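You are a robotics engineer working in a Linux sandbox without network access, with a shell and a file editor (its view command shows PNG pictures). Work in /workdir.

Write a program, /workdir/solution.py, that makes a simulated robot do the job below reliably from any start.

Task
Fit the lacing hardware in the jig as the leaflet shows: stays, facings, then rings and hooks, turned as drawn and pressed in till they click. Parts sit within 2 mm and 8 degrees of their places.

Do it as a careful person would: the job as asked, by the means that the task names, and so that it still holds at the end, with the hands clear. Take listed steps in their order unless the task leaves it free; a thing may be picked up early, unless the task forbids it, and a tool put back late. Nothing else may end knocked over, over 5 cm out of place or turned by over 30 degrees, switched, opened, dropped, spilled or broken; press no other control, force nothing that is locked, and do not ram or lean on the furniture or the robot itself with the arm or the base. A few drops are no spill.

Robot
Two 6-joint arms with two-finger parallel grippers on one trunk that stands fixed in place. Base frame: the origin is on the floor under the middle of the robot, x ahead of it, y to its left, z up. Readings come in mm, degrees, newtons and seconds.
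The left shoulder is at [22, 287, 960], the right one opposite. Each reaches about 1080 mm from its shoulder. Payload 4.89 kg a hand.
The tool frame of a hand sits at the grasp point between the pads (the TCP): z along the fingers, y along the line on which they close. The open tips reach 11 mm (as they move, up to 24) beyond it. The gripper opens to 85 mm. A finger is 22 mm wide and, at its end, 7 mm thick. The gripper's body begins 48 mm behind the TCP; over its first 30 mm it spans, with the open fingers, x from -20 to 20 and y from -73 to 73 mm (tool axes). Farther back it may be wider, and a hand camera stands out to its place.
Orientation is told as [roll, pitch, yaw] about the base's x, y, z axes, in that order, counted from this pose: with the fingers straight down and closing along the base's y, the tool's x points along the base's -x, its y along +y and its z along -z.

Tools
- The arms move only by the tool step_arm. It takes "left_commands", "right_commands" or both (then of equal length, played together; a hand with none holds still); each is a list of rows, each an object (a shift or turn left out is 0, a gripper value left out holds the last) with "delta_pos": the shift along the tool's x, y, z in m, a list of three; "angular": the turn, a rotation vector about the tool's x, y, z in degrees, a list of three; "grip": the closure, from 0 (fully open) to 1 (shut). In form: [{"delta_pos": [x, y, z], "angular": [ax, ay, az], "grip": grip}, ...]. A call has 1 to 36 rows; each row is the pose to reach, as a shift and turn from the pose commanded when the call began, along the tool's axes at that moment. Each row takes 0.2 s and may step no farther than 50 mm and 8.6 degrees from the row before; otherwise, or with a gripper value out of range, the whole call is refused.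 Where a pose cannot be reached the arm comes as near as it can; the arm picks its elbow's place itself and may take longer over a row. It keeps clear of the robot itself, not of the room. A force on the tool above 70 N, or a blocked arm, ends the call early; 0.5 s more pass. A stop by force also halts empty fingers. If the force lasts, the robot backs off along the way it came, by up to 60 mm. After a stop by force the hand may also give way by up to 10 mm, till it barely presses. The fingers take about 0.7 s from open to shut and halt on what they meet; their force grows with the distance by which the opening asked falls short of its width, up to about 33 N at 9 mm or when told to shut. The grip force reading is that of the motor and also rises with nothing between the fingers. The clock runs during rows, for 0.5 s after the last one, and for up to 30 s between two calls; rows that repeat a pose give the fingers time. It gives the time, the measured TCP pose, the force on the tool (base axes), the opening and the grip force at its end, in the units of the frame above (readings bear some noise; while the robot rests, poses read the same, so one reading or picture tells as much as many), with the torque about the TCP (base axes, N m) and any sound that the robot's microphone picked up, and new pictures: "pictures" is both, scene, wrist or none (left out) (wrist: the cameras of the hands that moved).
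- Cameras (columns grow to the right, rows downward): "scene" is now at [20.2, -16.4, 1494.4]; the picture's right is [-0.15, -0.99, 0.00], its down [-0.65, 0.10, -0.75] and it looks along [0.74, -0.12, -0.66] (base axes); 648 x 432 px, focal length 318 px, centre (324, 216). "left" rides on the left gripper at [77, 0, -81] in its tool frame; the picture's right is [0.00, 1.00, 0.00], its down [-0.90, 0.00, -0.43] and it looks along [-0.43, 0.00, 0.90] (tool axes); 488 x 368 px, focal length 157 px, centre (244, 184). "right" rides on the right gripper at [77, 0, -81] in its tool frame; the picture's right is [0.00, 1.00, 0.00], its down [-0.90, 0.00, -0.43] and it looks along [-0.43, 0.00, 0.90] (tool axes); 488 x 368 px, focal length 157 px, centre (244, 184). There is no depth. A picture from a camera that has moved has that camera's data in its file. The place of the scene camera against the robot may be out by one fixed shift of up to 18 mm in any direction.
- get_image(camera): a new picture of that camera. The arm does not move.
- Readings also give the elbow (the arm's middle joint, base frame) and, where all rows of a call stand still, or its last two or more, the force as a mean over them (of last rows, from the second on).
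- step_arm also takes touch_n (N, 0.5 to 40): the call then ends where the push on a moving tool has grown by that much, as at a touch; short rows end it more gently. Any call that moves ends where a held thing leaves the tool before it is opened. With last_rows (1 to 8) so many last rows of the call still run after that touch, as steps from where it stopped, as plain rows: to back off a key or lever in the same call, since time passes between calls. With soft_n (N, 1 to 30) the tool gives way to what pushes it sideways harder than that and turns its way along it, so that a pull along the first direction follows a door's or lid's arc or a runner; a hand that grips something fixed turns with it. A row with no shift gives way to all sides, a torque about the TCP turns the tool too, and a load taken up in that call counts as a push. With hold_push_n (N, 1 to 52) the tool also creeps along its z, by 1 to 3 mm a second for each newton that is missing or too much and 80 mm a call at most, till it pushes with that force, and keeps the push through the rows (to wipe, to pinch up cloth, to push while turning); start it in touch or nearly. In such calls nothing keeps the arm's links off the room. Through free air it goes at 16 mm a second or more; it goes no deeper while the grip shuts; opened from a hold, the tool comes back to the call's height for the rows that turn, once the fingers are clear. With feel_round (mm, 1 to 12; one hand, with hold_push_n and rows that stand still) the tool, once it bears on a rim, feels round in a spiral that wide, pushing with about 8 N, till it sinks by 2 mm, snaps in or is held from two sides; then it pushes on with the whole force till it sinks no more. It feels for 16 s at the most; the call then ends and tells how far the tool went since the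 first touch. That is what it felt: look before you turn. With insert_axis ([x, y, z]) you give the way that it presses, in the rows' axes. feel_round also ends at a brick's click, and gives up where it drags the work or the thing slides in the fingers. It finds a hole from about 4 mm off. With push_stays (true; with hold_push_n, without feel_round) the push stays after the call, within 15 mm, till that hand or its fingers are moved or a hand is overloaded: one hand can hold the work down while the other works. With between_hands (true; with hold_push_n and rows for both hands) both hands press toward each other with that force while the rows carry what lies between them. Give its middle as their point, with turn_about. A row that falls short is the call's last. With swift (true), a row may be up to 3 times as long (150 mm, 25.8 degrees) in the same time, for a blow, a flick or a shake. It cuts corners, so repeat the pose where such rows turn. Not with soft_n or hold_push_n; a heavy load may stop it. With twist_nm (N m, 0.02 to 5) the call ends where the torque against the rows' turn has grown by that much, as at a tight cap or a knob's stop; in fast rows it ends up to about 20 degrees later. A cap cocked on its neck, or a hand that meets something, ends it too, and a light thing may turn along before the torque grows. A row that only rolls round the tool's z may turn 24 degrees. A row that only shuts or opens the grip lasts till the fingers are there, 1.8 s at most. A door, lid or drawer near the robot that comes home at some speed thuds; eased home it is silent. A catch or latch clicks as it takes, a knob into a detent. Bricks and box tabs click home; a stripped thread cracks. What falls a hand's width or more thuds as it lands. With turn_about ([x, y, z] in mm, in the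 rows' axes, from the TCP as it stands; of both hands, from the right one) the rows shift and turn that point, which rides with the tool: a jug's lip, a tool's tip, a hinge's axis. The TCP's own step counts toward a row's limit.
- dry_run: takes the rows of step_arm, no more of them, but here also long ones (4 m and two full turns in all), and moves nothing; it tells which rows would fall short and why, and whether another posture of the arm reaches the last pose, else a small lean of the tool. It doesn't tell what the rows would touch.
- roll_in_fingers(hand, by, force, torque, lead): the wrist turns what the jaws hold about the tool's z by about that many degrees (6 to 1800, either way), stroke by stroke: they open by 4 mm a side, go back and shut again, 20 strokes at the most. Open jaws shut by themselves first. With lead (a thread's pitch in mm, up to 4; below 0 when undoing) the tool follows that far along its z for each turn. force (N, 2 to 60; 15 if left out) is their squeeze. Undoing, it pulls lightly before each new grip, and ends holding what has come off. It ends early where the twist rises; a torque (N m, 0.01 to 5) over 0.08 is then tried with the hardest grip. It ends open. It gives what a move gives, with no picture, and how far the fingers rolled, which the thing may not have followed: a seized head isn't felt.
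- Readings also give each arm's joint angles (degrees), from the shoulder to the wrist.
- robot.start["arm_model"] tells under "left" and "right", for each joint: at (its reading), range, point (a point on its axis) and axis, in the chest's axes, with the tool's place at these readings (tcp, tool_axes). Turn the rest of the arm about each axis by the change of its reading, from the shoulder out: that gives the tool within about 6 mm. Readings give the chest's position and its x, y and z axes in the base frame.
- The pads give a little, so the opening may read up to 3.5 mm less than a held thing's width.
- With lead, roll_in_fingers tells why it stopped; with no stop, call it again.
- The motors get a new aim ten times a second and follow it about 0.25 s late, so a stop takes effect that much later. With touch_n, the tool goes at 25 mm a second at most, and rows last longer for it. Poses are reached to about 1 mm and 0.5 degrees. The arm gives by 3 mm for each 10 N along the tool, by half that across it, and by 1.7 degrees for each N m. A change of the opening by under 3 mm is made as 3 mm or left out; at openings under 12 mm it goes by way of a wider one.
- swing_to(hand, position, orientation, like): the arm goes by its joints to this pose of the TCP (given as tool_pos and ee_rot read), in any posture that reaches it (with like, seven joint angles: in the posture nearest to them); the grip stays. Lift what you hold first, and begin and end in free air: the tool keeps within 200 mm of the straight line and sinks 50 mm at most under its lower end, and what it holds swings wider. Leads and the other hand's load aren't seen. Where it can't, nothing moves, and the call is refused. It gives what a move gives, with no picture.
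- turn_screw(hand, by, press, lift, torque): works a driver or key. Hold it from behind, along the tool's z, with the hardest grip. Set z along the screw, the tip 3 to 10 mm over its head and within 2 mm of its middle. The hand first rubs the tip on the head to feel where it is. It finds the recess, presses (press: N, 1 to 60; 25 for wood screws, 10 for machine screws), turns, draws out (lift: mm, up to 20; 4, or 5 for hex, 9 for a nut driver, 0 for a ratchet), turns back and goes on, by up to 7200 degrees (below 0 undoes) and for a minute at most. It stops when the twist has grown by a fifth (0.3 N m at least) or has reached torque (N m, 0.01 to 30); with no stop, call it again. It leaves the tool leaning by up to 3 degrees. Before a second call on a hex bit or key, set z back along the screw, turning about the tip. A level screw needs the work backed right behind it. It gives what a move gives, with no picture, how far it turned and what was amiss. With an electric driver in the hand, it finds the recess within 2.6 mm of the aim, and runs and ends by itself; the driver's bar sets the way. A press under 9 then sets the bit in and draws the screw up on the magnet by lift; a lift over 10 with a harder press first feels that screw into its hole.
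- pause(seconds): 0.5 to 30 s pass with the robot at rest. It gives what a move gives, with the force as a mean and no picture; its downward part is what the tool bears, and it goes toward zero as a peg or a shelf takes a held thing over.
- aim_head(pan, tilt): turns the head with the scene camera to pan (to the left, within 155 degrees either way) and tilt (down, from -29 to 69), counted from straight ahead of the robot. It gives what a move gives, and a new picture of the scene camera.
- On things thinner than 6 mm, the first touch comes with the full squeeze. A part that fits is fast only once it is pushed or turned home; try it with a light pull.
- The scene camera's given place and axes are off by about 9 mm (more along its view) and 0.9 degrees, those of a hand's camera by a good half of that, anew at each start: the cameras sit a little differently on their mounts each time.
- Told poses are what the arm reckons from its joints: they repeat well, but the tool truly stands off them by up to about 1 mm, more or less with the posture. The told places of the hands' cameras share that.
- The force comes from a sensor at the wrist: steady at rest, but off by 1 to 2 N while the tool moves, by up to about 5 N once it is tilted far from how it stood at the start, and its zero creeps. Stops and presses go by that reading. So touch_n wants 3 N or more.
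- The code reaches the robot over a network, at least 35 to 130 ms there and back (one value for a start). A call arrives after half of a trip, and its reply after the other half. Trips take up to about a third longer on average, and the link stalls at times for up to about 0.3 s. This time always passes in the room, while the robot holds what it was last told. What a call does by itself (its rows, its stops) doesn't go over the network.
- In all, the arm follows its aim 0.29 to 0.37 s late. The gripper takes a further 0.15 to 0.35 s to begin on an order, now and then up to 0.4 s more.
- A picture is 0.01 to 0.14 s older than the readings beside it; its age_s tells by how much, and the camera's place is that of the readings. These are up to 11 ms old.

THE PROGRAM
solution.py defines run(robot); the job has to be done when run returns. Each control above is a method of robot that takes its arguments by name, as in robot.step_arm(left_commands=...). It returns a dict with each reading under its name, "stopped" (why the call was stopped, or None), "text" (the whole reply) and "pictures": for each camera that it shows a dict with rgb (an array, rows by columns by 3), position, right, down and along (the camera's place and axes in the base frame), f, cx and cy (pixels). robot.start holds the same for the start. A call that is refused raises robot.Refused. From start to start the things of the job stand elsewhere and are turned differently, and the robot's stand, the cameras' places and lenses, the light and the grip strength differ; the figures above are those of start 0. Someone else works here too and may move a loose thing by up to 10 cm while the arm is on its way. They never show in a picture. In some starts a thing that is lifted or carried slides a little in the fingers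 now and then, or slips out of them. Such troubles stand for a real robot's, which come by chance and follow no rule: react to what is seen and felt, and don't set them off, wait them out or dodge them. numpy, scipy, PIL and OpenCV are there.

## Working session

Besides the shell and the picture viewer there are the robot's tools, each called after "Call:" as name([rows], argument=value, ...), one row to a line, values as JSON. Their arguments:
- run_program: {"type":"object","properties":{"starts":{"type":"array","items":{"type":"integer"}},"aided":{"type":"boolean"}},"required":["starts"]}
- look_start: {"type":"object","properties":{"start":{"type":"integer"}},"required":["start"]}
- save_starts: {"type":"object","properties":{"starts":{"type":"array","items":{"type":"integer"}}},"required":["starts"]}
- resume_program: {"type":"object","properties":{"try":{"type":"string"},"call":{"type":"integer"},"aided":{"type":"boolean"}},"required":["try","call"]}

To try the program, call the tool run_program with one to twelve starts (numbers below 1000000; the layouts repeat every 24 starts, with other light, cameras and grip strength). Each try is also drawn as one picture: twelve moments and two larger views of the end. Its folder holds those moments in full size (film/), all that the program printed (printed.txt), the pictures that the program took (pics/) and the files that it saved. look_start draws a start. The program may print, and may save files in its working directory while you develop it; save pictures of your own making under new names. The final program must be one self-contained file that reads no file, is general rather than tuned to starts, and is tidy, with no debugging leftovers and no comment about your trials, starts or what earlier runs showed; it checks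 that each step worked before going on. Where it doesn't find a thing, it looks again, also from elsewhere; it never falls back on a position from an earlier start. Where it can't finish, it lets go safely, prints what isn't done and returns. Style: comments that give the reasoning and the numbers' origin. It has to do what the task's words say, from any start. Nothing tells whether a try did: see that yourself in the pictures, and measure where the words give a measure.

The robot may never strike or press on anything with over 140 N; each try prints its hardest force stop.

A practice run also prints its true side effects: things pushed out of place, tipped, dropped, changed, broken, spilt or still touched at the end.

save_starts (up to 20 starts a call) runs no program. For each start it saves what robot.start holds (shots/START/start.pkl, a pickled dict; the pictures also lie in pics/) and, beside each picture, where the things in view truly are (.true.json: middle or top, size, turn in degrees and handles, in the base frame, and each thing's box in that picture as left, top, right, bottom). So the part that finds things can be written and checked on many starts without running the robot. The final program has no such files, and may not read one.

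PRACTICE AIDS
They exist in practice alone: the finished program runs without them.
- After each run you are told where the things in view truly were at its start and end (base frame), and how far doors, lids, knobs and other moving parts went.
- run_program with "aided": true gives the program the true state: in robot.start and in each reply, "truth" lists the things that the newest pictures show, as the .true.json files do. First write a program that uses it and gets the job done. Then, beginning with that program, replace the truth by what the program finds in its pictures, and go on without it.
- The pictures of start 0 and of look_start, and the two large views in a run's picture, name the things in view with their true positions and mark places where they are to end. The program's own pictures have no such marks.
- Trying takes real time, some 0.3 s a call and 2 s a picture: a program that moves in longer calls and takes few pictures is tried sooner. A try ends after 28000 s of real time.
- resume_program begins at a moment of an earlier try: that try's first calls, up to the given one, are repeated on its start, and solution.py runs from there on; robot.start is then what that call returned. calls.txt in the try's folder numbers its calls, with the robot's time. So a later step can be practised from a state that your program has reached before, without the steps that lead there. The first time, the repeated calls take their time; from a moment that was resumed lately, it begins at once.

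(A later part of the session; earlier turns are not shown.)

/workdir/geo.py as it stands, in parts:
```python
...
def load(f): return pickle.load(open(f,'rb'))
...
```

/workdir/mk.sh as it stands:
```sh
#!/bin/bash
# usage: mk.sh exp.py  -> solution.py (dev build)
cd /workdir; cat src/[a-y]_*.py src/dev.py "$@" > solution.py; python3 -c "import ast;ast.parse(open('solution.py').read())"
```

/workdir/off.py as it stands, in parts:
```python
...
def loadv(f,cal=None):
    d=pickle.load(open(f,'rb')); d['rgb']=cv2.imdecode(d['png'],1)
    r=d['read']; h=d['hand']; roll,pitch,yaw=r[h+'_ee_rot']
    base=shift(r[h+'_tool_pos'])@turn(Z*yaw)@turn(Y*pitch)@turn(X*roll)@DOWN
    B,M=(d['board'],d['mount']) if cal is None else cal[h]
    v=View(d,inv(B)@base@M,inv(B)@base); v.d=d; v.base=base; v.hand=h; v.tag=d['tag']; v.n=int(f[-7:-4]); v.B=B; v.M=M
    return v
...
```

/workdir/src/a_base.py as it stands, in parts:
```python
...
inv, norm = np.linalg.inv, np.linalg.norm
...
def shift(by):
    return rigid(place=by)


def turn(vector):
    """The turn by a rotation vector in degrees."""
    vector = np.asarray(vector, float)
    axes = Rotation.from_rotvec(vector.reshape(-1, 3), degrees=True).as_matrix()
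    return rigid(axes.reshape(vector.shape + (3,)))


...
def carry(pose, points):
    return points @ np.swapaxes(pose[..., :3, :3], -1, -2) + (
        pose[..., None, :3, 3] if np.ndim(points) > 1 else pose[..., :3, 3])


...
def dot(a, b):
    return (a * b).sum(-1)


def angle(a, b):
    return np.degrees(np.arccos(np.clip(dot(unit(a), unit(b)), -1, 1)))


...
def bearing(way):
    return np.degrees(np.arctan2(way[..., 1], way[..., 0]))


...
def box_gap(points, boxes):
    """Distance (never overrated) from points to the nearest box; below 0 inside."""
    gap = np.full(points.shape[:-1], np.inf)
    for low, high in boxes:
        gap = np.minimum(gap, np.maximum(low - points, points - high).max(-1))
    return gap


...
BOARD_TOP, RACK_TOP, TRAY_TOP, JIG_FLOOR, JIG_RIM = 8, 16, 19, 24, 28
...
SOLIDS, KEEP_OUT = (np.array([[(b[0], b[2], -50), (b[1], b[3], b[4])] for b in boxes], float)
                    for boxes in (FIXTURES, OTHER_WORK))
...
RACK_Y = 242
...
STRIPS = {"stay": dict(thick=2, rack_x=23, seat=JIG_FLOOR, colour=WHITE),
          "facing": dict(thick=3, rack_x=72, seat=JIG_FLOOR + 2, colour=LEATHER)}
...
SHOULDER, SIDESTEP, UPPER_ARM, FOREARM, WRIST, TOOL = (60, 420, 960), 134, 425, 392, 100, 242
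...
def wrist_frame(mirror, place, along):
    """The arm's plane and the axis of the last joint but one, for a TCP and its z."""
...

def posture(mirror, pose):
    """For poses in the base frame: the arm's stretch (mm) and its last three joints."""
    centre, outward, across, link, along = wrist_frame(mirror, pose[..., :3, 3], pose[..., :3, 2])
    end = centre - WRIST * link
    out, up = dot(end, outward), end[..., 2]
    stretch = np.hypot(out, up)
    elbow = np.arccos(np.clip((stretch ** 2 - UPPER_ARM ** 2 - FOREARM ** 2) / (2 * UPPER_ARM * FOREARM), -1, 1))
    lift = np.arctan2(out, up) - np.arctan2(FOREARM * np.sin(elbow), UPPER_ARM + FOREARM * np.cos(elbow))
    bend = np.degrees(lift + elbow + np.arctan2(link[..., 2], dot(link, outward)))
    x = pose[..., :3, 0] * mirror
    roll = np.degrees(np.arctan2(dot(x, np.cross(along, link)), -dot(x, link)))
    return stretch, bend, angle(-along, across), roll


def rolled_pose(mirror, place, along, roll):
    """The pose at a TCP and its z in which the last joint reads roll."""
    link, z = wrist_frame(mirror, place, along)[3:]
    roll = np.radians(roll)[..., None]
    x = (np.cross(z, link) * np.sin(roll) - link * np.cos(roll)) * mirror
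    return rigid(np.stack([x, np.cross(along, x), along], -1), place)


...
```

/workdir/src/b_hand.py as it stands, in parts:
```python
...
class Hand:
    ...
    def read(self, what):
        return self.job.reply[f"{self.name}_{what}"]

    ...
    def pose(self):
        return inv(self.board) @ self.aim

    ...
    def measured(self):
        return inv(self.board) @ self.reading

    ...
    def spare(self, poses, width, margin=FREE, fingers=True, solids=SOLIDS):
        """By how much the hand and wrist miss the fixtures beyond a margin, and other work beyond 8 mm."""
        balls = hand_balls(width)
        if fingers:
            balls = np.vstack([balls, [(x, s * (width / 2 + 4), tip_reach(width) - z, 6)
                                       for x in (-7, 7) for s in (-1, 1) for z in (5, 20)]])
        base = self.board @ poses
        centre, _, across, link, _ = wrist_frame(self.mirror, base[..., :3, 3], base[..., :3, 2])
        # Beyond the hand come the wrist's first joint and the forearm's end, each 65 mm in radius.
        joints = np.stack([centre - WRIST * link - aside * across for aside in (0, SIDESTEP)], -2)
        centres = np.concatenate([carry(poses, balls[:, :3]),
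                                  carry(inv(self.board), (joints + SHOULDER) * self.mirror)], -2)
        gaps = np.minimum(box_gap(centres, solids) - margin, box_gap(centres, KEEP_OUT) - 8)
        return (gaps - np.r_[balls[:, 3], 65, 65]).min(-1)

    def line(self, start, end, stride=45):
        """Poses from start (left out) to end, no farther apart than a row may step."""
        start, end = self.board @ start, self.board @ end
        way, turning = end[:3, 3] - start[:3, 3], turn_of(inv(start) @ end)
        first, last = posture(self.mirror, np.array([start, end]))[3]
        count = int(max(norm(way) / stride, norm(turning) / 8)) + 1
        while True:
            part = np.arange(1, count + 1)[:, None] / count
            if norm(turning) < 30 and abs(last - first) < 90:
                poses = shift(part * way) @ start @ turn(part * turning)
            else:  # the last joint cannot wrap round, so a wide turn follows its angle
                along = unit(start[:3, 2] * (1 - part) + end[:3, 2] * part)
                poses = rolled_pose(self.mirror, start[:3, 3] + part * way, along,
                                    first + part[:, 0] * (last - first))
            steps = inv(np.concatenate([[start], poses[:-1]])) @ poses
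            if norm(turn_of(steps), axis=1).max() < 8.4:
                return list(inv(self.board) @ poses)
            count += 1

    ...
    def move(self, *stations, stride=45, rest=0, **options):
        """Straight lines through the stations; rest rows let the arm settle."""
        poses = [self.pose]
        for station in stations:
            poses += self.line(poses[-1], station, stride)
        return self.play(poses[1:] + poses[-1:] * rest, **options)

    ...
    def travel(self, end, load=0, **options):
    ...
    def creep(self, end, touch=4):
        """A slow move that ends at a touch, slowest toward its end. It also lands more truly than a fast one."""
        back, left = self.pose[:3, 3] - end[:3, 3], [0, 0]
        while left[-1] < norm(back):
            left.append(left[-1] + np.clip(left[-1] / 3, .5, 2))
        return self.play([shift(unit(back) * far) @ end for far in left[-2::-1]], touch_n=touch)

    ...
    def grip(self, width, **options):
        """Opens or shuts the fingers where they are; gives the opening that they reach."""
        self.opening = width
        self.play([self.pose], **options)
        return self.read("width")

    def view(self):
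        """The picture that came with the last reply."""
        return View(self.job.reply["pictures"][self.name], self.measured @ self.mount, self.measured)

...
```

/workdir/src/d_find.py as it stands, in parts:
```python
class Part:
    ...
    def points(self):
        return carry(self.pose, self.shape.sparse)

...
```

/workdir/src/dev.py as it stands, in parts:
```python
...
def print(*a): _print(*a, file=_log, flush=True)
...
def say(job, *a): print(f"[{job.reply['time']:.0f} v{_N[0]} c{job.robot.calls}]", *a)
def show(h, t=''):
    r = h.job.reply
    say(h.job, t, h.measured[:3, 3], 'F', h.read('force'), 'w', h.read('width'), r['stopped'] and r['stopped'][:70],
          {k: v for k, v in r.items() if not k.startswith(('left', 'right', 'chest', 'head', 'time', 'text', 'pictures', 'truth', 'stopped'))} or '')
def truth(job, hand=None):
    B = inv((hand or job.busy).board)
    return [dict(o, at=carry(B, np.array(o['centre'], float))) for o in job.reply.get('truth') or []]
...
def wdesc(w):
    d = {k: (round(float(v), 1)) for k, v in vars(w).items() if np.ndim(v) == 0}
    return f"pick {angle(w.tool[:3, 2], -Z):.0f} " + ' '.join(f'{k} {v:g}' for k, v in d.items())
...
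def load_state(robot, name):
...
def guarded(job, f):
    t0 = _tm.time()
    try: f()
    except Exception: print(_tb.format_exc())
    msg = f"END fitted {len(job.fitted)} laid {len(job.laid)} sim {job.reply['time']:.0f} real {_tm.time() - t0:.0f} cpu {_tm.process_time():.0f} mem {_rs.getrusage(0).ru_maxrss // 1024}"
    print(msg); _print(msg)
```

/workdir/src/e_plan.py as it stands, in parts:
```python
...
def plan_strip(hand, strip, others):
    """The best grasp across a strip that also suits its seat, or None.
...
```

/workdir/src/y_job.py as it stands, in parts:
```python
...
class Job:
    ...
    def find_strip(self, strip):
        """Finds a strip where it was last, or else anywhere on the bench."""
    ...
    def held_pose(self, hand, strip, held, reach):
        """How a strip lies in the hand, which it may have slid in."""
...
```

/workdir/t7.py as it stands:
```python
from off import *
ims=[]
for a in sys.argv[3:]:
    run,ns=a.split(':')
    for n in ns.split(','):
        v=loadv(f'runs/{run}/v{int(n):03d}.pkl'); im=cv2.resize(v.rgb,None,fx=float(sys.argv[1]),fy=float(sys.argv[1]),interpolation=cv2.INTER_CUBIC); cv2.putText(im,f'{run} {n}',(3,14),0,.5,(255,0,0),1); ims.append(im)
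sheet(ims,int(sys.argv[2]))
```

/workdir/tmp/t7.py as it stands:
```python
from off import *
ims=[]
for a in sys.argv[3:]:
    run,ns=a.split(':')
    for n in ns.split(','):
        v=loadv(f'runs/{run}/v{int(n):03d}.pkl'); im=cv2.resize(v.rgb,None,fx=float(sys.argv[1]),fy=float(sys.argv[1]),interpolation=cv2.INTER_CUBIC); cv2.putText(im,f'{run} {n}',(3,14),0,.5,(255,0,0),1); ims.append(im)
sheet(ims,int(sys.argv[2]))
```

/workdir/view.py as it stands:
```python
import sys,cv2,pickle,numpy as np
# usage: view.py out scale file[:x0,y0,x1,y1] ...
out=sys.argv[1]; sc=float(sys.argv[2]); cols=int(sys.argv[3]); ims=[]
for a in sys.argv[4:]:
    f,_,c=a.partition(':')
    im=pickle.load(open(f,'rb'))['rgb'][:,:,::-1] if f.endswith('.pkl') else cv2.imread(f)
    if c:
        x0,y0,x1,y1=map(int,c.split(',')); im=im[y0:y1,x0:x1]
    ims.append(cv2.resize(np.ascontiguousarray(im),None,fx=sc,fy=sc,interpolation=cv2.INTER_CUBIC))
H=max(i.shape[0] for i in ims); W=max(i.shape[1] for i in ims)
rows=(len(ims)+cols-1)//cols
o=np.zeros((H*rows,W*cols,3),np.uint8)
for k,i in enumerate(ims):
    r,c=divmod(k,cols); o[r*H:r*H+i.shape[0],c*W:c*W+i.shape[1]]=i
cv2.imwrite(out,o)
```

View /workdir/runs/014_start3/film.png

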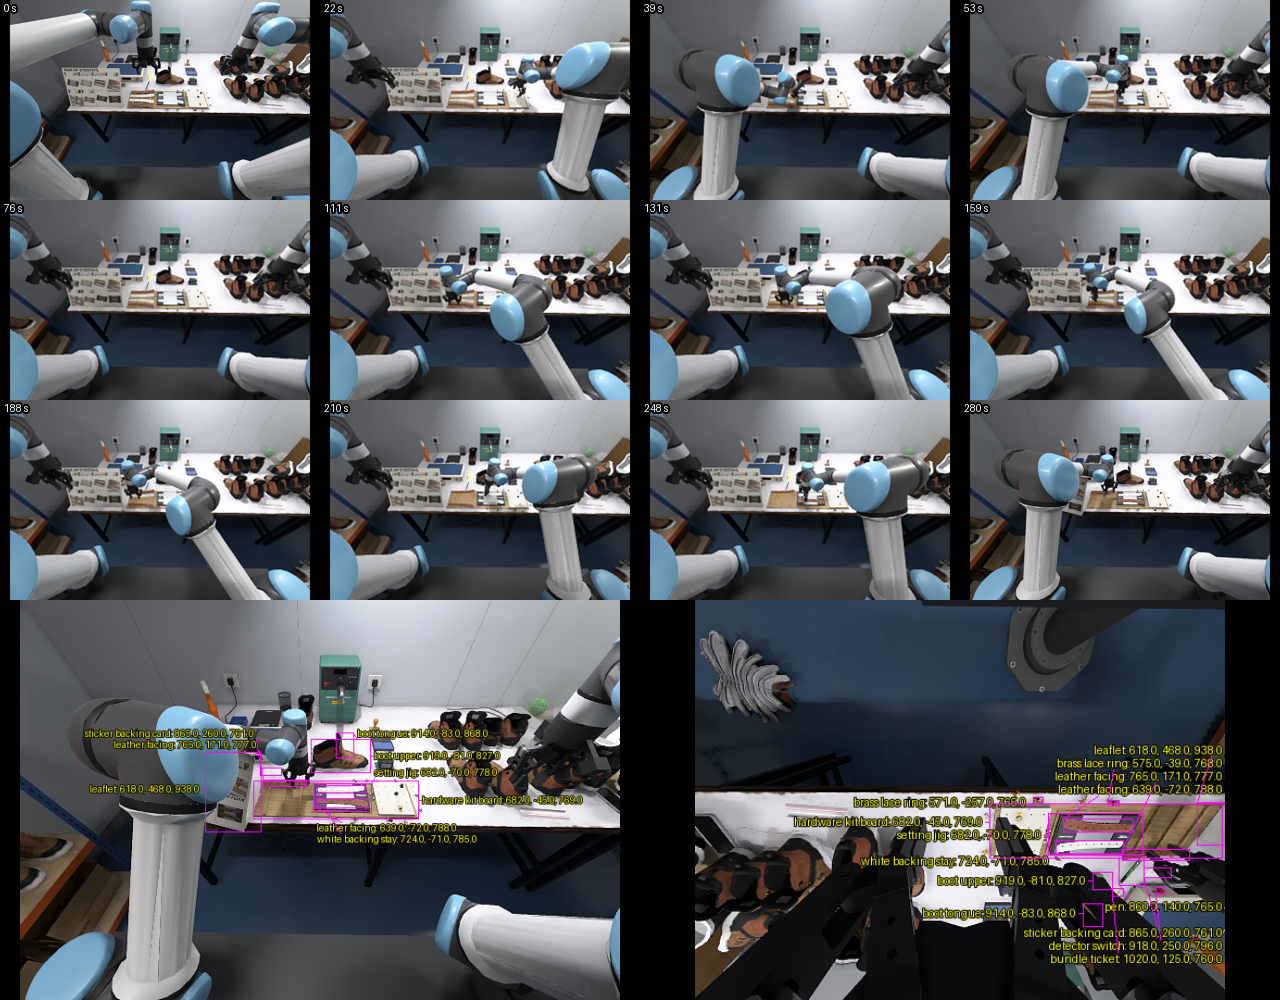

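```bash
cd /workdir && cat exp_strip.py; ls runs/014_start3 runs/014_start3/film | head -100 | tr '\n' ' '; tail -8 runs/014_start3/calls.txt | cut -c1-300; python3 - <<'E'
import json,glob
for s in range(12):
    for f in glob.glob(f'shots/{s}/**/*.true.json',recursive=True):
        d=json.load(open(f))
        d=d if isinstance(d,list) else d.get('things',d)
        for o in d:
            if 'leafl' in o['name'] and 'scene' in f: print(s,{k:v for k,v in o.items()})
E
```

```text
def overhead(h, t, d=140):
    poses, eyes = h.lookouts(np.array(t, float), d, [(0, -.45, 1)])
    return h.look(poses[(angle(eyes - t, Z) + norm(eyes - t, axis=1) / 3 + h.effort(poses)).argmin()])
def six(T): return np.r_[turn_of(T), T[:3, 3]]
def strip_test(job, kind, side):
    h = job.left; S = STRIPS[kind]; H = row_holes(side)
    at = shift((side * S['rack_x'], RACK_Y, RACK_TOP + S['thick']))
    grasp = shift((side * 1.3, 32, -S['thick'] - (1.0 if kind == 'stay' else .5) + tip_reach(28))) @ turn(Z * 90) @ DOWN
    h.opening = 38
    v = h.look(shift(Z * 40) @ at @ grasp)
    at, n = fit_holes([v], at, H, np.array([1, .3, 5, 5, 5, 1]), 6, True); print(kind, side, 'rack', six(at), n)
    h.move(shift(Z * 6) @ at @ grasp, stride=15); print('touch', h.creep(at @ grasp)); show(h, 'at')
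    h.grip(0); show(h, 'grip')
    h.move(shift(Z * 30) @ h.pose, stride=10, rest=2, pictures='wrist'); v = h.view(); show(h, 'up')
    T, n = fit_holes([v], v.tool @ inv(grasp), H, np.array([3, .5, 3, 3, 3, 1]), 4, True); print('held', six(grasp @ inv(v.tool) @ T), n)
    held = inv(v.tool) @ T
    seat = shift((side * ROW_X, 0, S['seat'] + S['thick']))
    h.travel(shift(Z * 30) @ seat @ inv(held))
    h.move(shift(Z * (JIG_RIM - S['seat'] + 2.5)) @ seat @ inv(held), stride=10, rest=2, pictures='wrist'); v = h.view(); show(h, 'over')
    T, n = fit_holes([v], v.tool @ held, H, np.array([3, .5, 3, 3, 3, 1]), 4, True); print('held', six(grasp @ inv(v.tool) @ T), n)
    held = inv(v.tool) @ T
    other = jig_holes(-side, job.top[-side])
    J, n = fit_holes([v], rigid(), other, np.array([.01, .01, .1, 1, 1, .5]), 2, True); print('jig', six(J), n)
    goal = J @ seat @ inv(held)
    h.creep(shift(Z * (JIG_RIM - S['seat'] + 1)) @ goal, stride=.5); print('miss', six(inv(seat) @ inv(J) @ h.measured @ held))
    t = h.creep(shift(Z * 1.3) @ goal, stride=.4, touch=3); print('touch', t, 'miss', six(inv(seat) @ inv(J) @ h.measured @ held)); show(h, 'down')
    v = h.look(); T, n = fit_holes([v], v.tool @ held, H, np.array([3, .5, 3, 3, 3, 1]), 4, True); print('strip', six(inv(seat) @ T), n)
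    h.grip(38); show(h, 'open')
    v = h.look(); T, n = fit_holes([v], T, H, np.array([3, .5, 3, 3, 3, 1]), 8, True); print('strip', six(inv(seat) @ T), n)
    h.move(shift(Z * 30) @ h.pose, stride=10, rest=2, pictures='wrist'); v2 = h.view()
    T, n = fit_holes([v, v2], T, H, np.array([3, .5, 3, 3, 3, 3]), 8, True); print('strip', six(inv(seat) @ T), n)
    job.top[side] = S['seat'] + S['thick']
    print([(o['name'], o['at'], o['yaw'], o['tilt']) for o in truth(job, h) if 'stay' in o['name'] or 'facing' in o['name'] or 'jig' in o['name']])
def run(robot):
    job = Job(robot); t0 = _tm.time()
    job.find_board()
    job.park(job.left)
    TAG[0] = 'cal'
    job.right.calibrate(np.array([0, -150, TRAY_TOP + 5.]))
    job.left.board = job.right.board
    job.left.calibrate(np.array([0, 0, JIG_FLOOR + 2.]))
    for h in job.hands: print(h.name, six(h.board), six(inv(CAMERA) @ h.mount))
    save_state(job, 'cal.pkl')
    job.top = {-1: JIG_FLOOR, 1: JIG_FLOOR}
    for kind in STRIPS:
        for side in (-1, 1): strip_test(job, kind, side)
    save_state(job, 'strips.pkl')
runs/014_start3: cal.pkl calls.txt film film.png log.txt pics printed.txt solution.py v001.pkl v002.pkl v003.pkl v004.pkl v005.pkl v006.pkl v007.pkl v008.pkl v009.pkl v010.pkl v011.pkl v012.pkl v013.pkl v014.pkl v015.pkl v016.pkl v017.pkl v018.pkl v019.pkl v020.pkl v021.pkl v022.pkl v023.pkl v024.pkl v025.pkl v026.pkl v027.pkl v028.pkl v029.pkl v030.pkl v031.pkl v032.pkl v033.pkl v034.pkl v035.pkl v036.pkl v037.pkl v038.pkl v039.pkl v040.pkl v041.pkl v042.pkl v043.pkl v044.pkl v045.pkl v046.pkl v047.pkl v048.pkl v049.pkl v050.pkl v051.pkl v052.pkl  runs/014_start3/film: 00_0s.png 01_22s.png 02_39s.png 03_53s.png 04_76s.png 05_111s.png 06_131s.png 07_159s.png 08_188s.png 09_210s.png 10_248s.png 11_280s.png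 95 257.1 s step_arm
96 258.2 s step_arm
97 259.7 s step_arm
98 263.3 s step_arm
99 264.8 s step_arm
100 270.7 s step_arm
101 275.3 s step_arm
102 280.0 s step_arm
```

```bash
cd /workdir && ls shots shots/3 shots/3/pics; grep -l leafl -r shots | head -3; python3 - <<'E'
import json,glob
for s in range(12):
    for f in glob.glob(f'shots/{s}/**/*.true.json',recursive=True):
        d=json.load(open(f))
        if s==3: print(f,[o['name'] for o in d] if isinstance(d,list) else d.keys())
E
python3 view.py tmp/v.png 1 2 runs/014_start3/film/00_0s.png runs/014_start3/film/08_188s.png runs/014_start3/film/10_248s.png runs/014_start3/film/11_280s.png
```

```text
shots:
0
1
10
11
2
24
25
3
4
48
5
6
7
8
9

shots/3:
pics
start.pkl

shots/3/pics:
000_left.json
000_left.png
000_left.true.json
000_right.json
000_right.png
000_right.true.json
000_scene.json
000_scene.png
000_scene.true.json
shots/3/pics/000_scene.true.json dict_keys(['time_s', 'things'])
shots/3/pics/000_right.true.json dict_keys(['time_s', 'things'])
shots/3/pics/000_left.true.json dict_keys(['time_s', 'things'])
```

View /workdir/tmp/v.png

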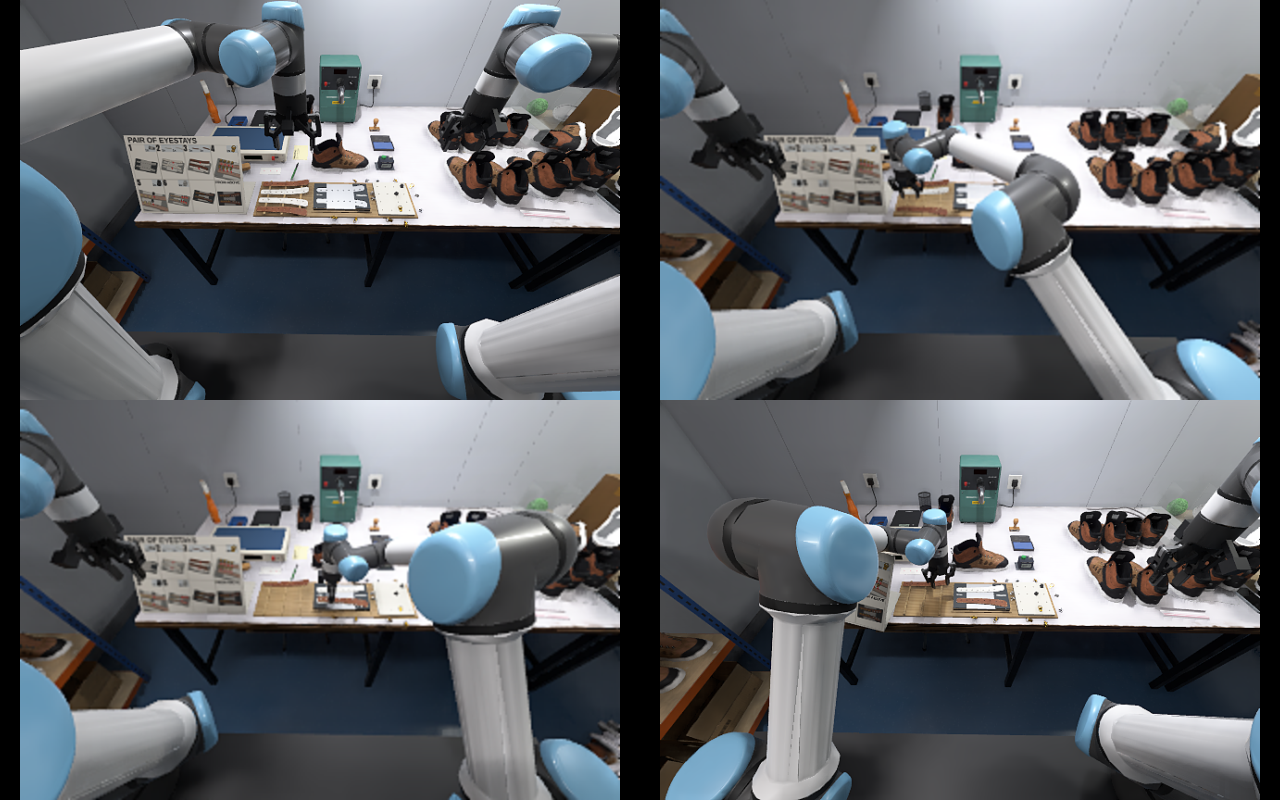

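```bash
cd /workdir && cat > tmp/a1.py <<'E'
from off import *
v=loadv('runs/014_start3/v052.pkl'); print(v.d['read']); print(v.tool, v.eye)
st=pickle.load(open('shots/3/start.pkl','rb')); print(st['arm_model']['left'])
E
PYTHONPATH=. python3 tmp/a1.py; cat runs/014_start3/printed.txt | tail; python3 t7.py 1.5 2 014_start3:51,52
```

```text
END fitted 0 laid 3 sim 280 real 275 cpu 33 mem 269Traceback (most recent call last):
  File "/workdir/tmp/a1.py", line 1, in <module>
    from off import *
  File "/workdir/tmp/off.py", line 2, in <module>
    for _f in sorted(glob.glob('/workdir/src/[a-x]_*.py')): exec(compile(open(_f).read(),_f,'exec'))
                                                            ~~~~^^^^^^^^^^^^^^^^^^^^^^^^^^^^^^^^^^^^
  File "/workdir/src/a_base.py", line 3, in <module>
    import cv2
ModuleNotFoundError: No module named 'cv2'
```

View /workdir/tmp/v.png

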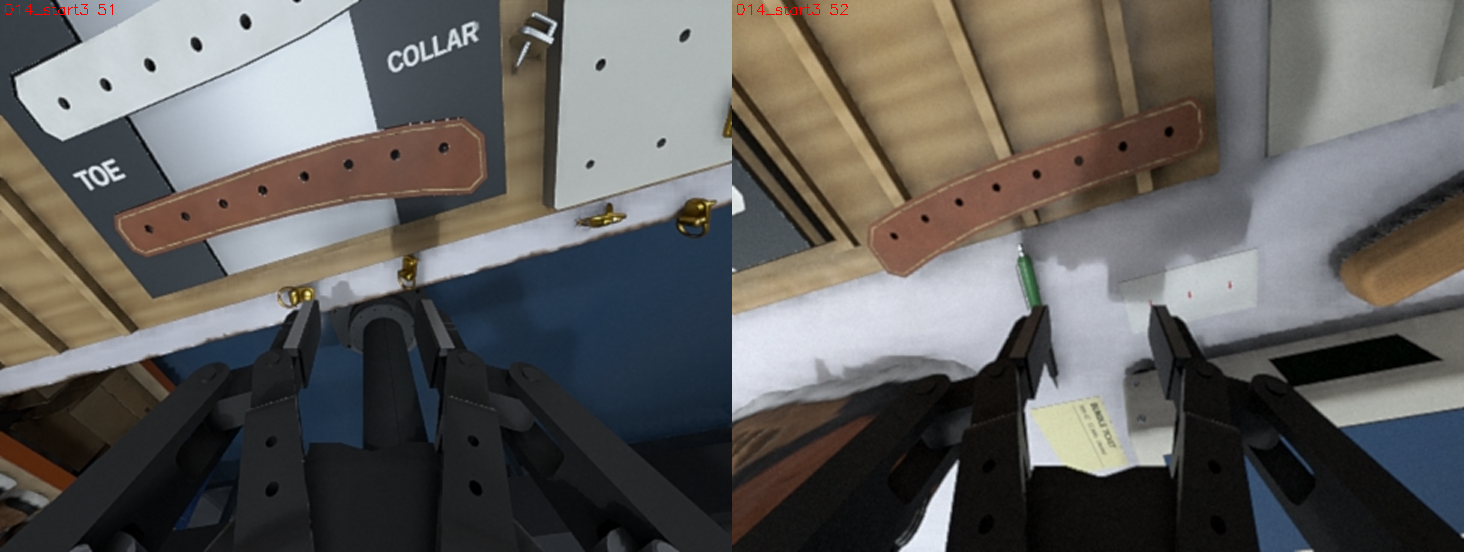

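```bash
cd /workdir && rm -f tmp/off.py; PYTHONPATH=$PYTHONPATH:. python3 tmp/a1.py
```

```text
{'stopped': None, 'time': 275.3, 'left_tool_pos': [827.6, 198.8, 840.0], 'left_ee_rot': [0.2, -0.3, -15.8], 'left_force': [0.7, 0.4, -0.4], 'left_mean force': [1.17, 0.19, -0.41], 'left_torque': [-0.04, 0.1, 0.01], 'left_width': 50.5, 'left_grasp_force': 0.1, 'left_joint angles': [6.4, 49.9, 0.0, 62.9, 113.2, 90.2, -9.4], 'left_elbow': [382.2, 377.1, 1234.1], 'right_tool_pos': [429.1, -480.4, 1119.2], 'right_ee_rot': [-0.1, -0.1, -0.1], 'right_force': [-0.3, -0.4, -0.4], 'right_mean force': [-0.39, -0.04, -0.29], 'right_torque': [0.06, -0.03, -0.01], 'right_width': 50.5, 'right_grasp_force': 0.1, 'right_joint angles': [-30.2, -19.6, 0.0, 109.5, 90.0, 90.0, -30.1], 'right_elbow': [-59.9, -341.8, 1360.0], "left joints allow a turn about the tool's z of": [160.0, -180.0], 'the left forearm leant on something, up to 26 N': '', 'chest position': [-0.3, -0.3, 959.9], 'chest axes': [[1.0, -0.0001, 0.0003], [0.0001, 1.0, 0.0004], [-0.0003, -0.0004, 1.0]], 'head pan, tilt': [0.9, 48.1], 'truth': [{'name': 'white backing stay', 'centre': [639.0, -72.0, 785.0], 'size': [206.0, 47.0, 2.0], 'yaw': -90.0, 'tilt': 0, 'foot_top_z': [784.0, 786.0]}, {'name': 'leather facing', 'centre': [639.0, -72.0, 788.0], 'size': [206.0, 47.0, 3.0], 'yaw': -90.0, 'tilt': 0, 'foot_top_z': [786.0, 789.0]}, {'name': 'white backing stay', 'centre': [724.0, -71.0, 785.0], 'size': [206.0, 47.0, 2.0], 'yaw': 90.0, 'tilt': 0, 'foot_top_z': [784.0, 786.0]}, {'name': 'leather facing', 'centre': [765.0, 171.0, 777.0], 'size': [206.0, 47.0, 3.0], 'yaw': 90.0, 'tilt': 0, 'foot_top_z': [776.0, 779.0]}, {'name': 'brass lace ring', 'centre': [550.0, -321.0, 766.0], 'size': [19.0, 30.0, 17.0], 'yaw': 63.0, 'tilt': 90, 'foot_top_z':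 [756.0, 776.0]}, {'name': 'brass lace ring', 'centre': [617.0, -307.0, 778.0], 'size': [19.0, 30.0, 17.0], 'yaw': -90.0, 'tilt': 0, 'foot_top_z': [770.0, 787.0]}, {'name': 'brass lace ring', 'centre': [575.0, -39.0, 768.0], 'size': [19.0, 30.0, 17.0], 'yaw': -8.0, 'tilt': 18, 'foot_top_z': [755.0, 780.0]}, {'name': 'brass lace ring', 'centre': [567.0, -126.0, 765.0], 'size': [19.0, 30.0, 17.0], 'yaw': 64.0, 'tilt': 50, 'foot_top_z': [749.0, 780.0]}, {'name': 'brass lace ring', 'centre': [571.0, -257.0, 765.0], 'size': [19.0, 30.0, 17.0], 'yaw': -23.0, 'tilt': 60, 'foot_top_z': [752.0, 778.0]}, {'name': 'silver speed hook', 'centre': [674.0, -205.0, 774.0], 'size': [12.0, 17.0, 19.0], 'yaw': -34.0, 'tilt': 94, 'foot_top_z': [767.0, 781.0]}, {'name': 'pen', 'centre': [860.0, 140.0, 765.0], 'size': [142.0, 12.0, 10.0], 'yaw': -10.0, 'tilt': 0, 'foot_top_z': [760.0, 770.0]}, {'name': 'sticker backing card', 'centre': [865.0, 260.0, 761.0], 'size': [100.0, 50.0, 1.0], 'yaw': -90.0, 'tilt': 0, 'foot_top_z': [760.0, 761.0]}, {'name': 'nail brush', 'centre': [855.0, 400.0, 777.0], 'size': [95.0, 36.0, 34.0], 'yaw': -66.0, 'tilt': 0, 'foot_top_z': [760.0, 794.0]}, {'name': 'bundle ticket', 'centre': [1020.0, 125.0, 760.0], 'size': [127.0, 76.0, 1.0], 'yaw': 0.0, 'tilt': 0, 'foot_top_z': [760.0, 761.0]}, {'name': 'boot upper', 'centre': [919.0, -81.0, 827.0], 'size': [295.0, 120.0, 134.0], 'yaw': -86.0, 'tilt': 0, 'foot_top_z': [760.0, 894.0]}, {'name': 'boot tongue', 'centre': [914.0, -83.0, 868.0], 'handles': [[911.0, -71.0, 906.0]], 'moves': 'turns', 'axis': [1.0, 0.07, 0.0], 'pivot': [920.0, -120.0, 823.0], 'now': -0.0, 'shut_open': [0.0, 75.0]}]}
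[[ -0.96   0.27   0.01 145.51]
 [  0.27   0.96   0.   268.22]
 [ -0.01   0.    -1.    80.25]
 [  0.     0.     0.     1.  ]] [ 76.56 287.25 157.68]
{'at': [20.82, 11.86, 0.0, 80.61, 92.53, 90.02, 20.91], 'range': [[-170.0, 170.0], [-95.0, 112.0], [0.0, 0.0], [2.0, 164.0], [-66.0, 273.0], [-170.0, 170.0], [-175.0, 175.0]], 'point': [[60.0, 420.0, 0.0], [11.0, 291.0, 0.0], [11.0, 291.0, 0.0], [139.2, 382.4, 415.9], [505.2, 243.2, 399.0], [460.1, 124.5, 399.0], [553.7, 89.0, 299.1]], 'axis': [[0.0, 0.0, -1.0], [0.3554, 0.9347, 0.0], [0.0, 0.0, 0.0], [0.3554, 0.9347, 0.0], [-0.3554, -0.9347, 0.0], [0.9347, -0.3554, 0.001], [-0.0011, -0.0001, 1.0]], 'slides': [False, False, False, False, False, False, False], 'tcp': [553.8, 89.0, 157.1], 'tool_axes': [[-1.0, -0.0017, -0.0011], [-0.0017, 1.0, 0.0001], [0.0011, 0.0001, -1.0]]}
```

```bash
cd /workdir && cat > tmp/a2.py <<'E'
from off import *
seen={}
for f in sorted(glob.glob('runs/014_start*/v*.pkl')):
    d=pickle.load(open(f,'rb'))
    for o in d['read'].get('truth') or []:
        k=(f[9:15],o['name'])
        if k not in seen and not any(w in o['name'] for w in ('ring','hook')):
            seen[k]=1; print(k[0],o['name'],(np.array(o['centre'])-d['board'][:3,3]).round(),o.get('size'),o.get('yaw'),o.get('tilt'),o.get('foot_top_z'))
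    ks=[k for k in d['read'] if 'lean' in k or 'touch' in k]
    if ks: print(f,ks)
E
PYTHONPATH=$PYTHONPATH:. python3 tmp/a2.py
```

```text
start0 white backing stay [-40. 241.  17.] [206.0, 47.0, 2.0] -90.0 0 [776.0, 778.0]
start0 leather facing [-89. 241.  17.] [206.0, 47.0, 3.0] -90.0 0 [776.0, 779.0]
start0 pen [177. 209.   5.] [142.0, 12.0, 10.0] -10.0 0 [760.0, 770.0]
start3 white backing stay [-14. 247.  17.] [206.0, 47.0, 2.0] -90.0 0 [776.0, 778.0]
start3 leather facing [-63. 247.  17.] [206.0, 47.0, 3.0] -90.0 0 [776.0, 779.0]
start3 boot upper [ 138. -584.   67.] [295.0, 119.0, 134.0] -2.0 0 [760.0, 894.0]
start3 hardware kit board [ 0. 25.  9.] [660.0, 200.0, 19.0] -90.0 0 [760.0, 779.0]
start3 setting jig [ 0.  0. 18.] [230.0, 144.0, 20.0] -90.0 0 [768.0, 788.0]
start3 pen [178. 210.   5.] [142.0, 12.0, 10.0] -10.0 0 [760.0, 770.0]
start3 sticker backing card [183. 330.   1.] [100.0, 50.0, 1.0] -90.0 0 [760.0, 761.0]
start3 leaflet [  6. 594. 133.] [420.0, 193.0, 265.0] -90.0 0 [760.0, 1025.0]
start3 nail brush [173. 470.  17.] [95.0, 36.0, 34.0] -66.0 0 [760.0, 794.0]
start3 boot tongue [232. -13. 108.] None None None None
start3 detector switch [236. 320.  36.] None None None None
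start3 bundle ticket [337. 195.   0.] [127.0, 76.0, 1.0] 0.0 0 [760.0, 761.0]
runs/014_start3/v052.pkl ['the left forearm leant on something, up to 26 N']
```

```bash
cd /workdir && python3 - <<'E'
import re
p='src/a_base.py'; s=open(p).read()
old=s[s.index('def posture(mirror, pose):'):s.index('def rolled_pose')]
new='''def arm_plane(end, outward):
    """For the forearm's end: its distance from the shoulder, the upper arm's lean and the elbow's bend (radians)."""
    out, up = dot(end, outward), end[..., 2]
    stretch = np.hypot(out, up)
    elbow = np.arccos(np.clip((stretch ** 2 - UPPER_ARM ** 2 - FOREARM ** 2) / (2 * UPPER_ARM * FOREARM), -1, 1))
    lift = np.arctan2(out, up) - np.arctan2(FOREARM * np.sin(elbow), UPPER_ARM + FOREARM * np.cos(elbow))
    return stretch, lift, elbow


def posture(mirror, pose):
    """For poses in the base frame: the arm's stretch (mm) and its last three joints."""
    centre, outward, across, link, along = wrist_frame(mirror, pose[..., :3, 3], pose[..., :3, 2])
    stretch, lift, elbow = arm_plane(centre - WRIST * link, outward)
    bend = np.degrees(lift + elbow + np.arctan2(link[..., 2], dot(link, outward)))
    x = pose[..., :3, 0] * mirror
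    roll = np.degrees(np.arctan2(dot(x, np.cross(along, link)), -dot(x, link)))
    return stretch, bend, angle(-along, across), roll


def arm_balls(mirror, pose):
    """For poses in the base frame: the middles of balls of 65 mm that cover the wrist's link and the forearm."""
    centre, outward, across, link, _ = wrist_frame(mirror, pose[..., :3, 3], pose[..., :3, 2])
    end = centre - WRIST * link + SIDESTEP * across
    slope = sum(arm_plane(end, outward)[1:])[..., None]
    forearm = [end - back * (outward * np.sin(slope) + Z * np.cos(slope)) for back in (0, 80, 160, 240)]
    return (np.stack([centre - WRIST * link] + forearm, -2) + SHOULDER) * mirror


'''
s=s.replace(old,new); open(p,'w').write(s)
p='src/b_hand.py'; s=open(p).read()
old=s[s.index("        base = self.board @ poses\n        centre, _"):s.index("    def line(self")]
new='''        arm = carry(inv(self.board), arm_balls(self.mirror, self.board @ poses))
        centres = np.concatenate([carry(poses, balls[:, :3]), arm], -2)
        gaps = np.minimum(box_gap(centres, solids) - margin, box_gap(centres, KEEP_OUT) - 8)
        return (gaps - np.r_[balls[:, 3], [65] * arm.shape[-2]]).min(-1)

'''
s=s.replace(old,new); open(p,'w').write(s)
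E
cat > tmp/a1.py <<'E'
from off import *
for n in (52,51,20,10,5):
    v=loadv(f'runs/014_start3/v{n:03d}.pkl'); m=np.array([1,1 if v.hand=='left' else -1,1])
    b=arm_balls(m,v.base); print(v.hand,b.round(), v.d['read'][v.hand+'_elbow'], (b[1]+(b[2]-b[1])*392/80).round())
print(pickle.load(open('runs/014_start3/cal.pkl','rb'))['calls'],pickle.load(open('runs/014_start0/cal.pkl','rb'))['calls'])
E
PYTHONPATH=$PYTHONPATH:. python3 tmp/a1.py
```

```text
left [[ 727.  210. 1081.]
 [ 742.  343. 1081.]
 [ 669.  351. 1113.]
 [ 595.  359. 1144.]
 [ 522.  368. 1175.]] [382.2, 377.1, 1234.1] [ 383.  383. 1234.]
right [[ 484. -128. 1083.]
 [ 529. -254. 1083.]
 [ 471. -274. 1134.]
 [ 414. -295. 1186.]
 [ 356. -315. 1238.]] [243.8, -347.0, 1336.1] [ 247. -354. 1336.]
left [[ 646.  -38. 1097.]
 [ 708.   81. 1097.]
 [ 639.  116. 1118.]
 [ 571.  152. 1138.]
 [ 502.  188. 1159.]] [368.9, 249.9, 1198.2] [ 372.  256. 1198.]
left [[ 500.   57.  936.]
 [ 559.  177.  936.]
 [ 514.  199.  999.]
 [ 470.  220. 1063.]
 [ 426.  242. 1126.]] [340.1, 275.8, 1245.8] [ 343.  282. 1246.]
right [[ 562. -175. 1082.]
 [ 590. -306. 1082.]
 [ 527. -320. 1130.]
 [ 465. -333. 1178.]
 [ 402. -346. 1227.]] [282.0, -365.0, 1318.0] [ 284. -372. 1318.]
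16 16
```

```bash
cd /workdir && cat > exp2.py <<'E'
def run(robot):
    job = load_state(robot, '/workdir/runs/014_start3/cal.pkl')
    def work():
        h = job.right
        combos = [(2.7, 4.5), (3.5, 4.5), (4.5, 4.5), (3.5, 30), (2.7, 30), (4.5, 30), (2.2, 4.5), (3.5, 2.5)]
        for k, (depth, sq) in enumerate(combos + combos[::-1]):
            s = job.strips[[0, 1, 0, 2][k % 4]]
            job.find_strip(s)
            s.pose = shift(s.pose[:3, 3] * (1, 1, 0) + Z * (RACK_TOP + s.thick)) @ turn(Z * bearing(s.pose[:3, 0]))
            job.failures = []
            way = plan_strip(h, s, [])
            tool = shift(-Z * (depth - 2.7)) @ way.tool
            say(job, 'TRY', s.name, depth, sq, wdesc(way))
            try:
                h.opening = way.opening
                h.travel(shift(30 * Z) @ tool); h.move(shift(20 * Z) @ tool, stride=5, rest=1); h.creep(tool); show(h, f'  at {h.measured[:3, 3] - tool[:3, 3]}')
                h.grip(max(way.width - sq, 0), pictures='wrist'); h.view(); show(h, f'  grip {h.read("grasp_force")}')
                say(job, '   true', [(o['at'], o['yaw'], o['tilt']) for o in truth(job) if s.kind in o['name'] and norm(o['at'] - s.points.mean(0)) < 25])
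                h.move(shift(20 * Z) @ tool, stride=5); show(h, '  up')
                held = job.held_pose(h, s, inv(tool) @ s.pose, 20)
                home = shift((s.side * STRIPS[s.kind]['rack_x'], RACK_Y, RACK_TOP + s.thick + .5))
                h.move(shift(Z * 5) @ home @ inv(held), stride=5); h.creep(home @ inv(held))
                s.pose = home
            except Trouble as t:
                print('  TROUBLE', t)
            h.grip(40); h.move(shift(Z * 25) @ h.pose, stride=8)
    guarded(job, work)
E
./mk.sh exp2.py
```

```text
(no output)
```

Call:
resume_program(try="014_start3", call=16, aided=true)

```text
start 3: the program ran to its end; ended at 464 s after 193 calls; force stops 0; side effects: none; picture: runs/015_start3/film.png
truly, at the start (base frame, mm): white backing stay middle [648.0, 171.0, 777.0], turned -90.0 degrees; leather facing middle [599.0, 171.0, 777.0], turned -90.0 degrees; white backing stay middle [716.0, 171.0, 777.0], turned 90.0 degrees; leather facing middle [765.0, 171.0, 777.0], turned 90.0 degrees; brass lace ring middle [550.0, -321.0, 766.0], turned 63.0 degrees; brass lace ring middle [617.0, -307.0, 778.0], turned -90.0 degrees; brass lace ring middle [575.0, -39.0, 768.0], turned -7.0 degrees; brass lace ring middle [765.0, -395.0, 769.0], turned 45.0 degrees; brass lace ring middle [567.0, -126.0, 765.0], turned 64.0 degrees; brass lace ring middle [571.0, -257.0, 765.0], turned -23.0 degrees; silver speed hook middle [674.0, -205.0, 774.0], turned -34.0 degrees; silver speed hook middle [705.0, -403.0, 766.0], turned 145.0 degrees; silver speed hook middle [624.0, -398.0, 766.0], turned -37.0 degrees; black locking hook middle [700.0, -308.0, 780.0], turned 138.0 degrees; black locking hook middle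 [745.0, -343.0, 780.0], turned -90.0 degrees; setting jig middle [682.0, -70.0, 778.0], turned -90.0 degrees
truly, at the end (base frame, mm): white backing stay middle [648.0, 171.0, 777.0], turned -90.0 degrees; leather facing middle [599.0, 171.0, 777.0], turned -90.0 degrees; white backing stay middle [717.0, 171.0, 777.0], turned 90.0 degrees; leather facing middle [765.0, 171.0, 777.0], turned 90.0 degrees; brass lace ring middle [550.0, -321.0, 766.0], turned 63.0 degrees; brass lace ring middle [575.0, -39.0, 768.0], turned -8.0 degrees; brass lace ring middle [567.0, -126.0, 765.0], turned 64.0 degrees; brass lace ring middle [571.0, -257.0, 765.0], turned -23.0 degrees; sticker backing card middle [865.0, 260.0, 761.0], turned -90.0 degrees; pen middle [860.0, 140.0, 765.0], turned -10.0 degrees; nail brush middle [855.0, 400.0, 777.0], turned -66.0 degrees; leaflet middle [688.0, 524.0, 893.0], turned -90.0 degrees; setting jig middle [682.0, -70.0, 778.0], turned -90.0 degrees; hardware kit board middle [682.0, -45.0, 769.0], turned -90.0 degrees; boot upper middle [919.0, -81.0, 827.0], turned -86.0 degrees; boot tongue middle [914.0, -83.0, 868.0], turned to -0.0 degrees (shut 0.0, open 75.0)
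truly, parts that move: count key slides from 0 (shut) to 6 (open) mm: -0 at the start, -0 to -0 on the way, -0 at the end; detector switch slides from 0 (shut) to 16 (open) mm: 0 at the start, 0 to 0 on the way, 0 at the end; boot tongue turns from 0 (shut) to 75 (open) degrees: -0 at the start, -0 to -0 on the way, -0 at the end
END fitted 0 laid 0 sim 464 real 418 cpu 20 mem 132
```

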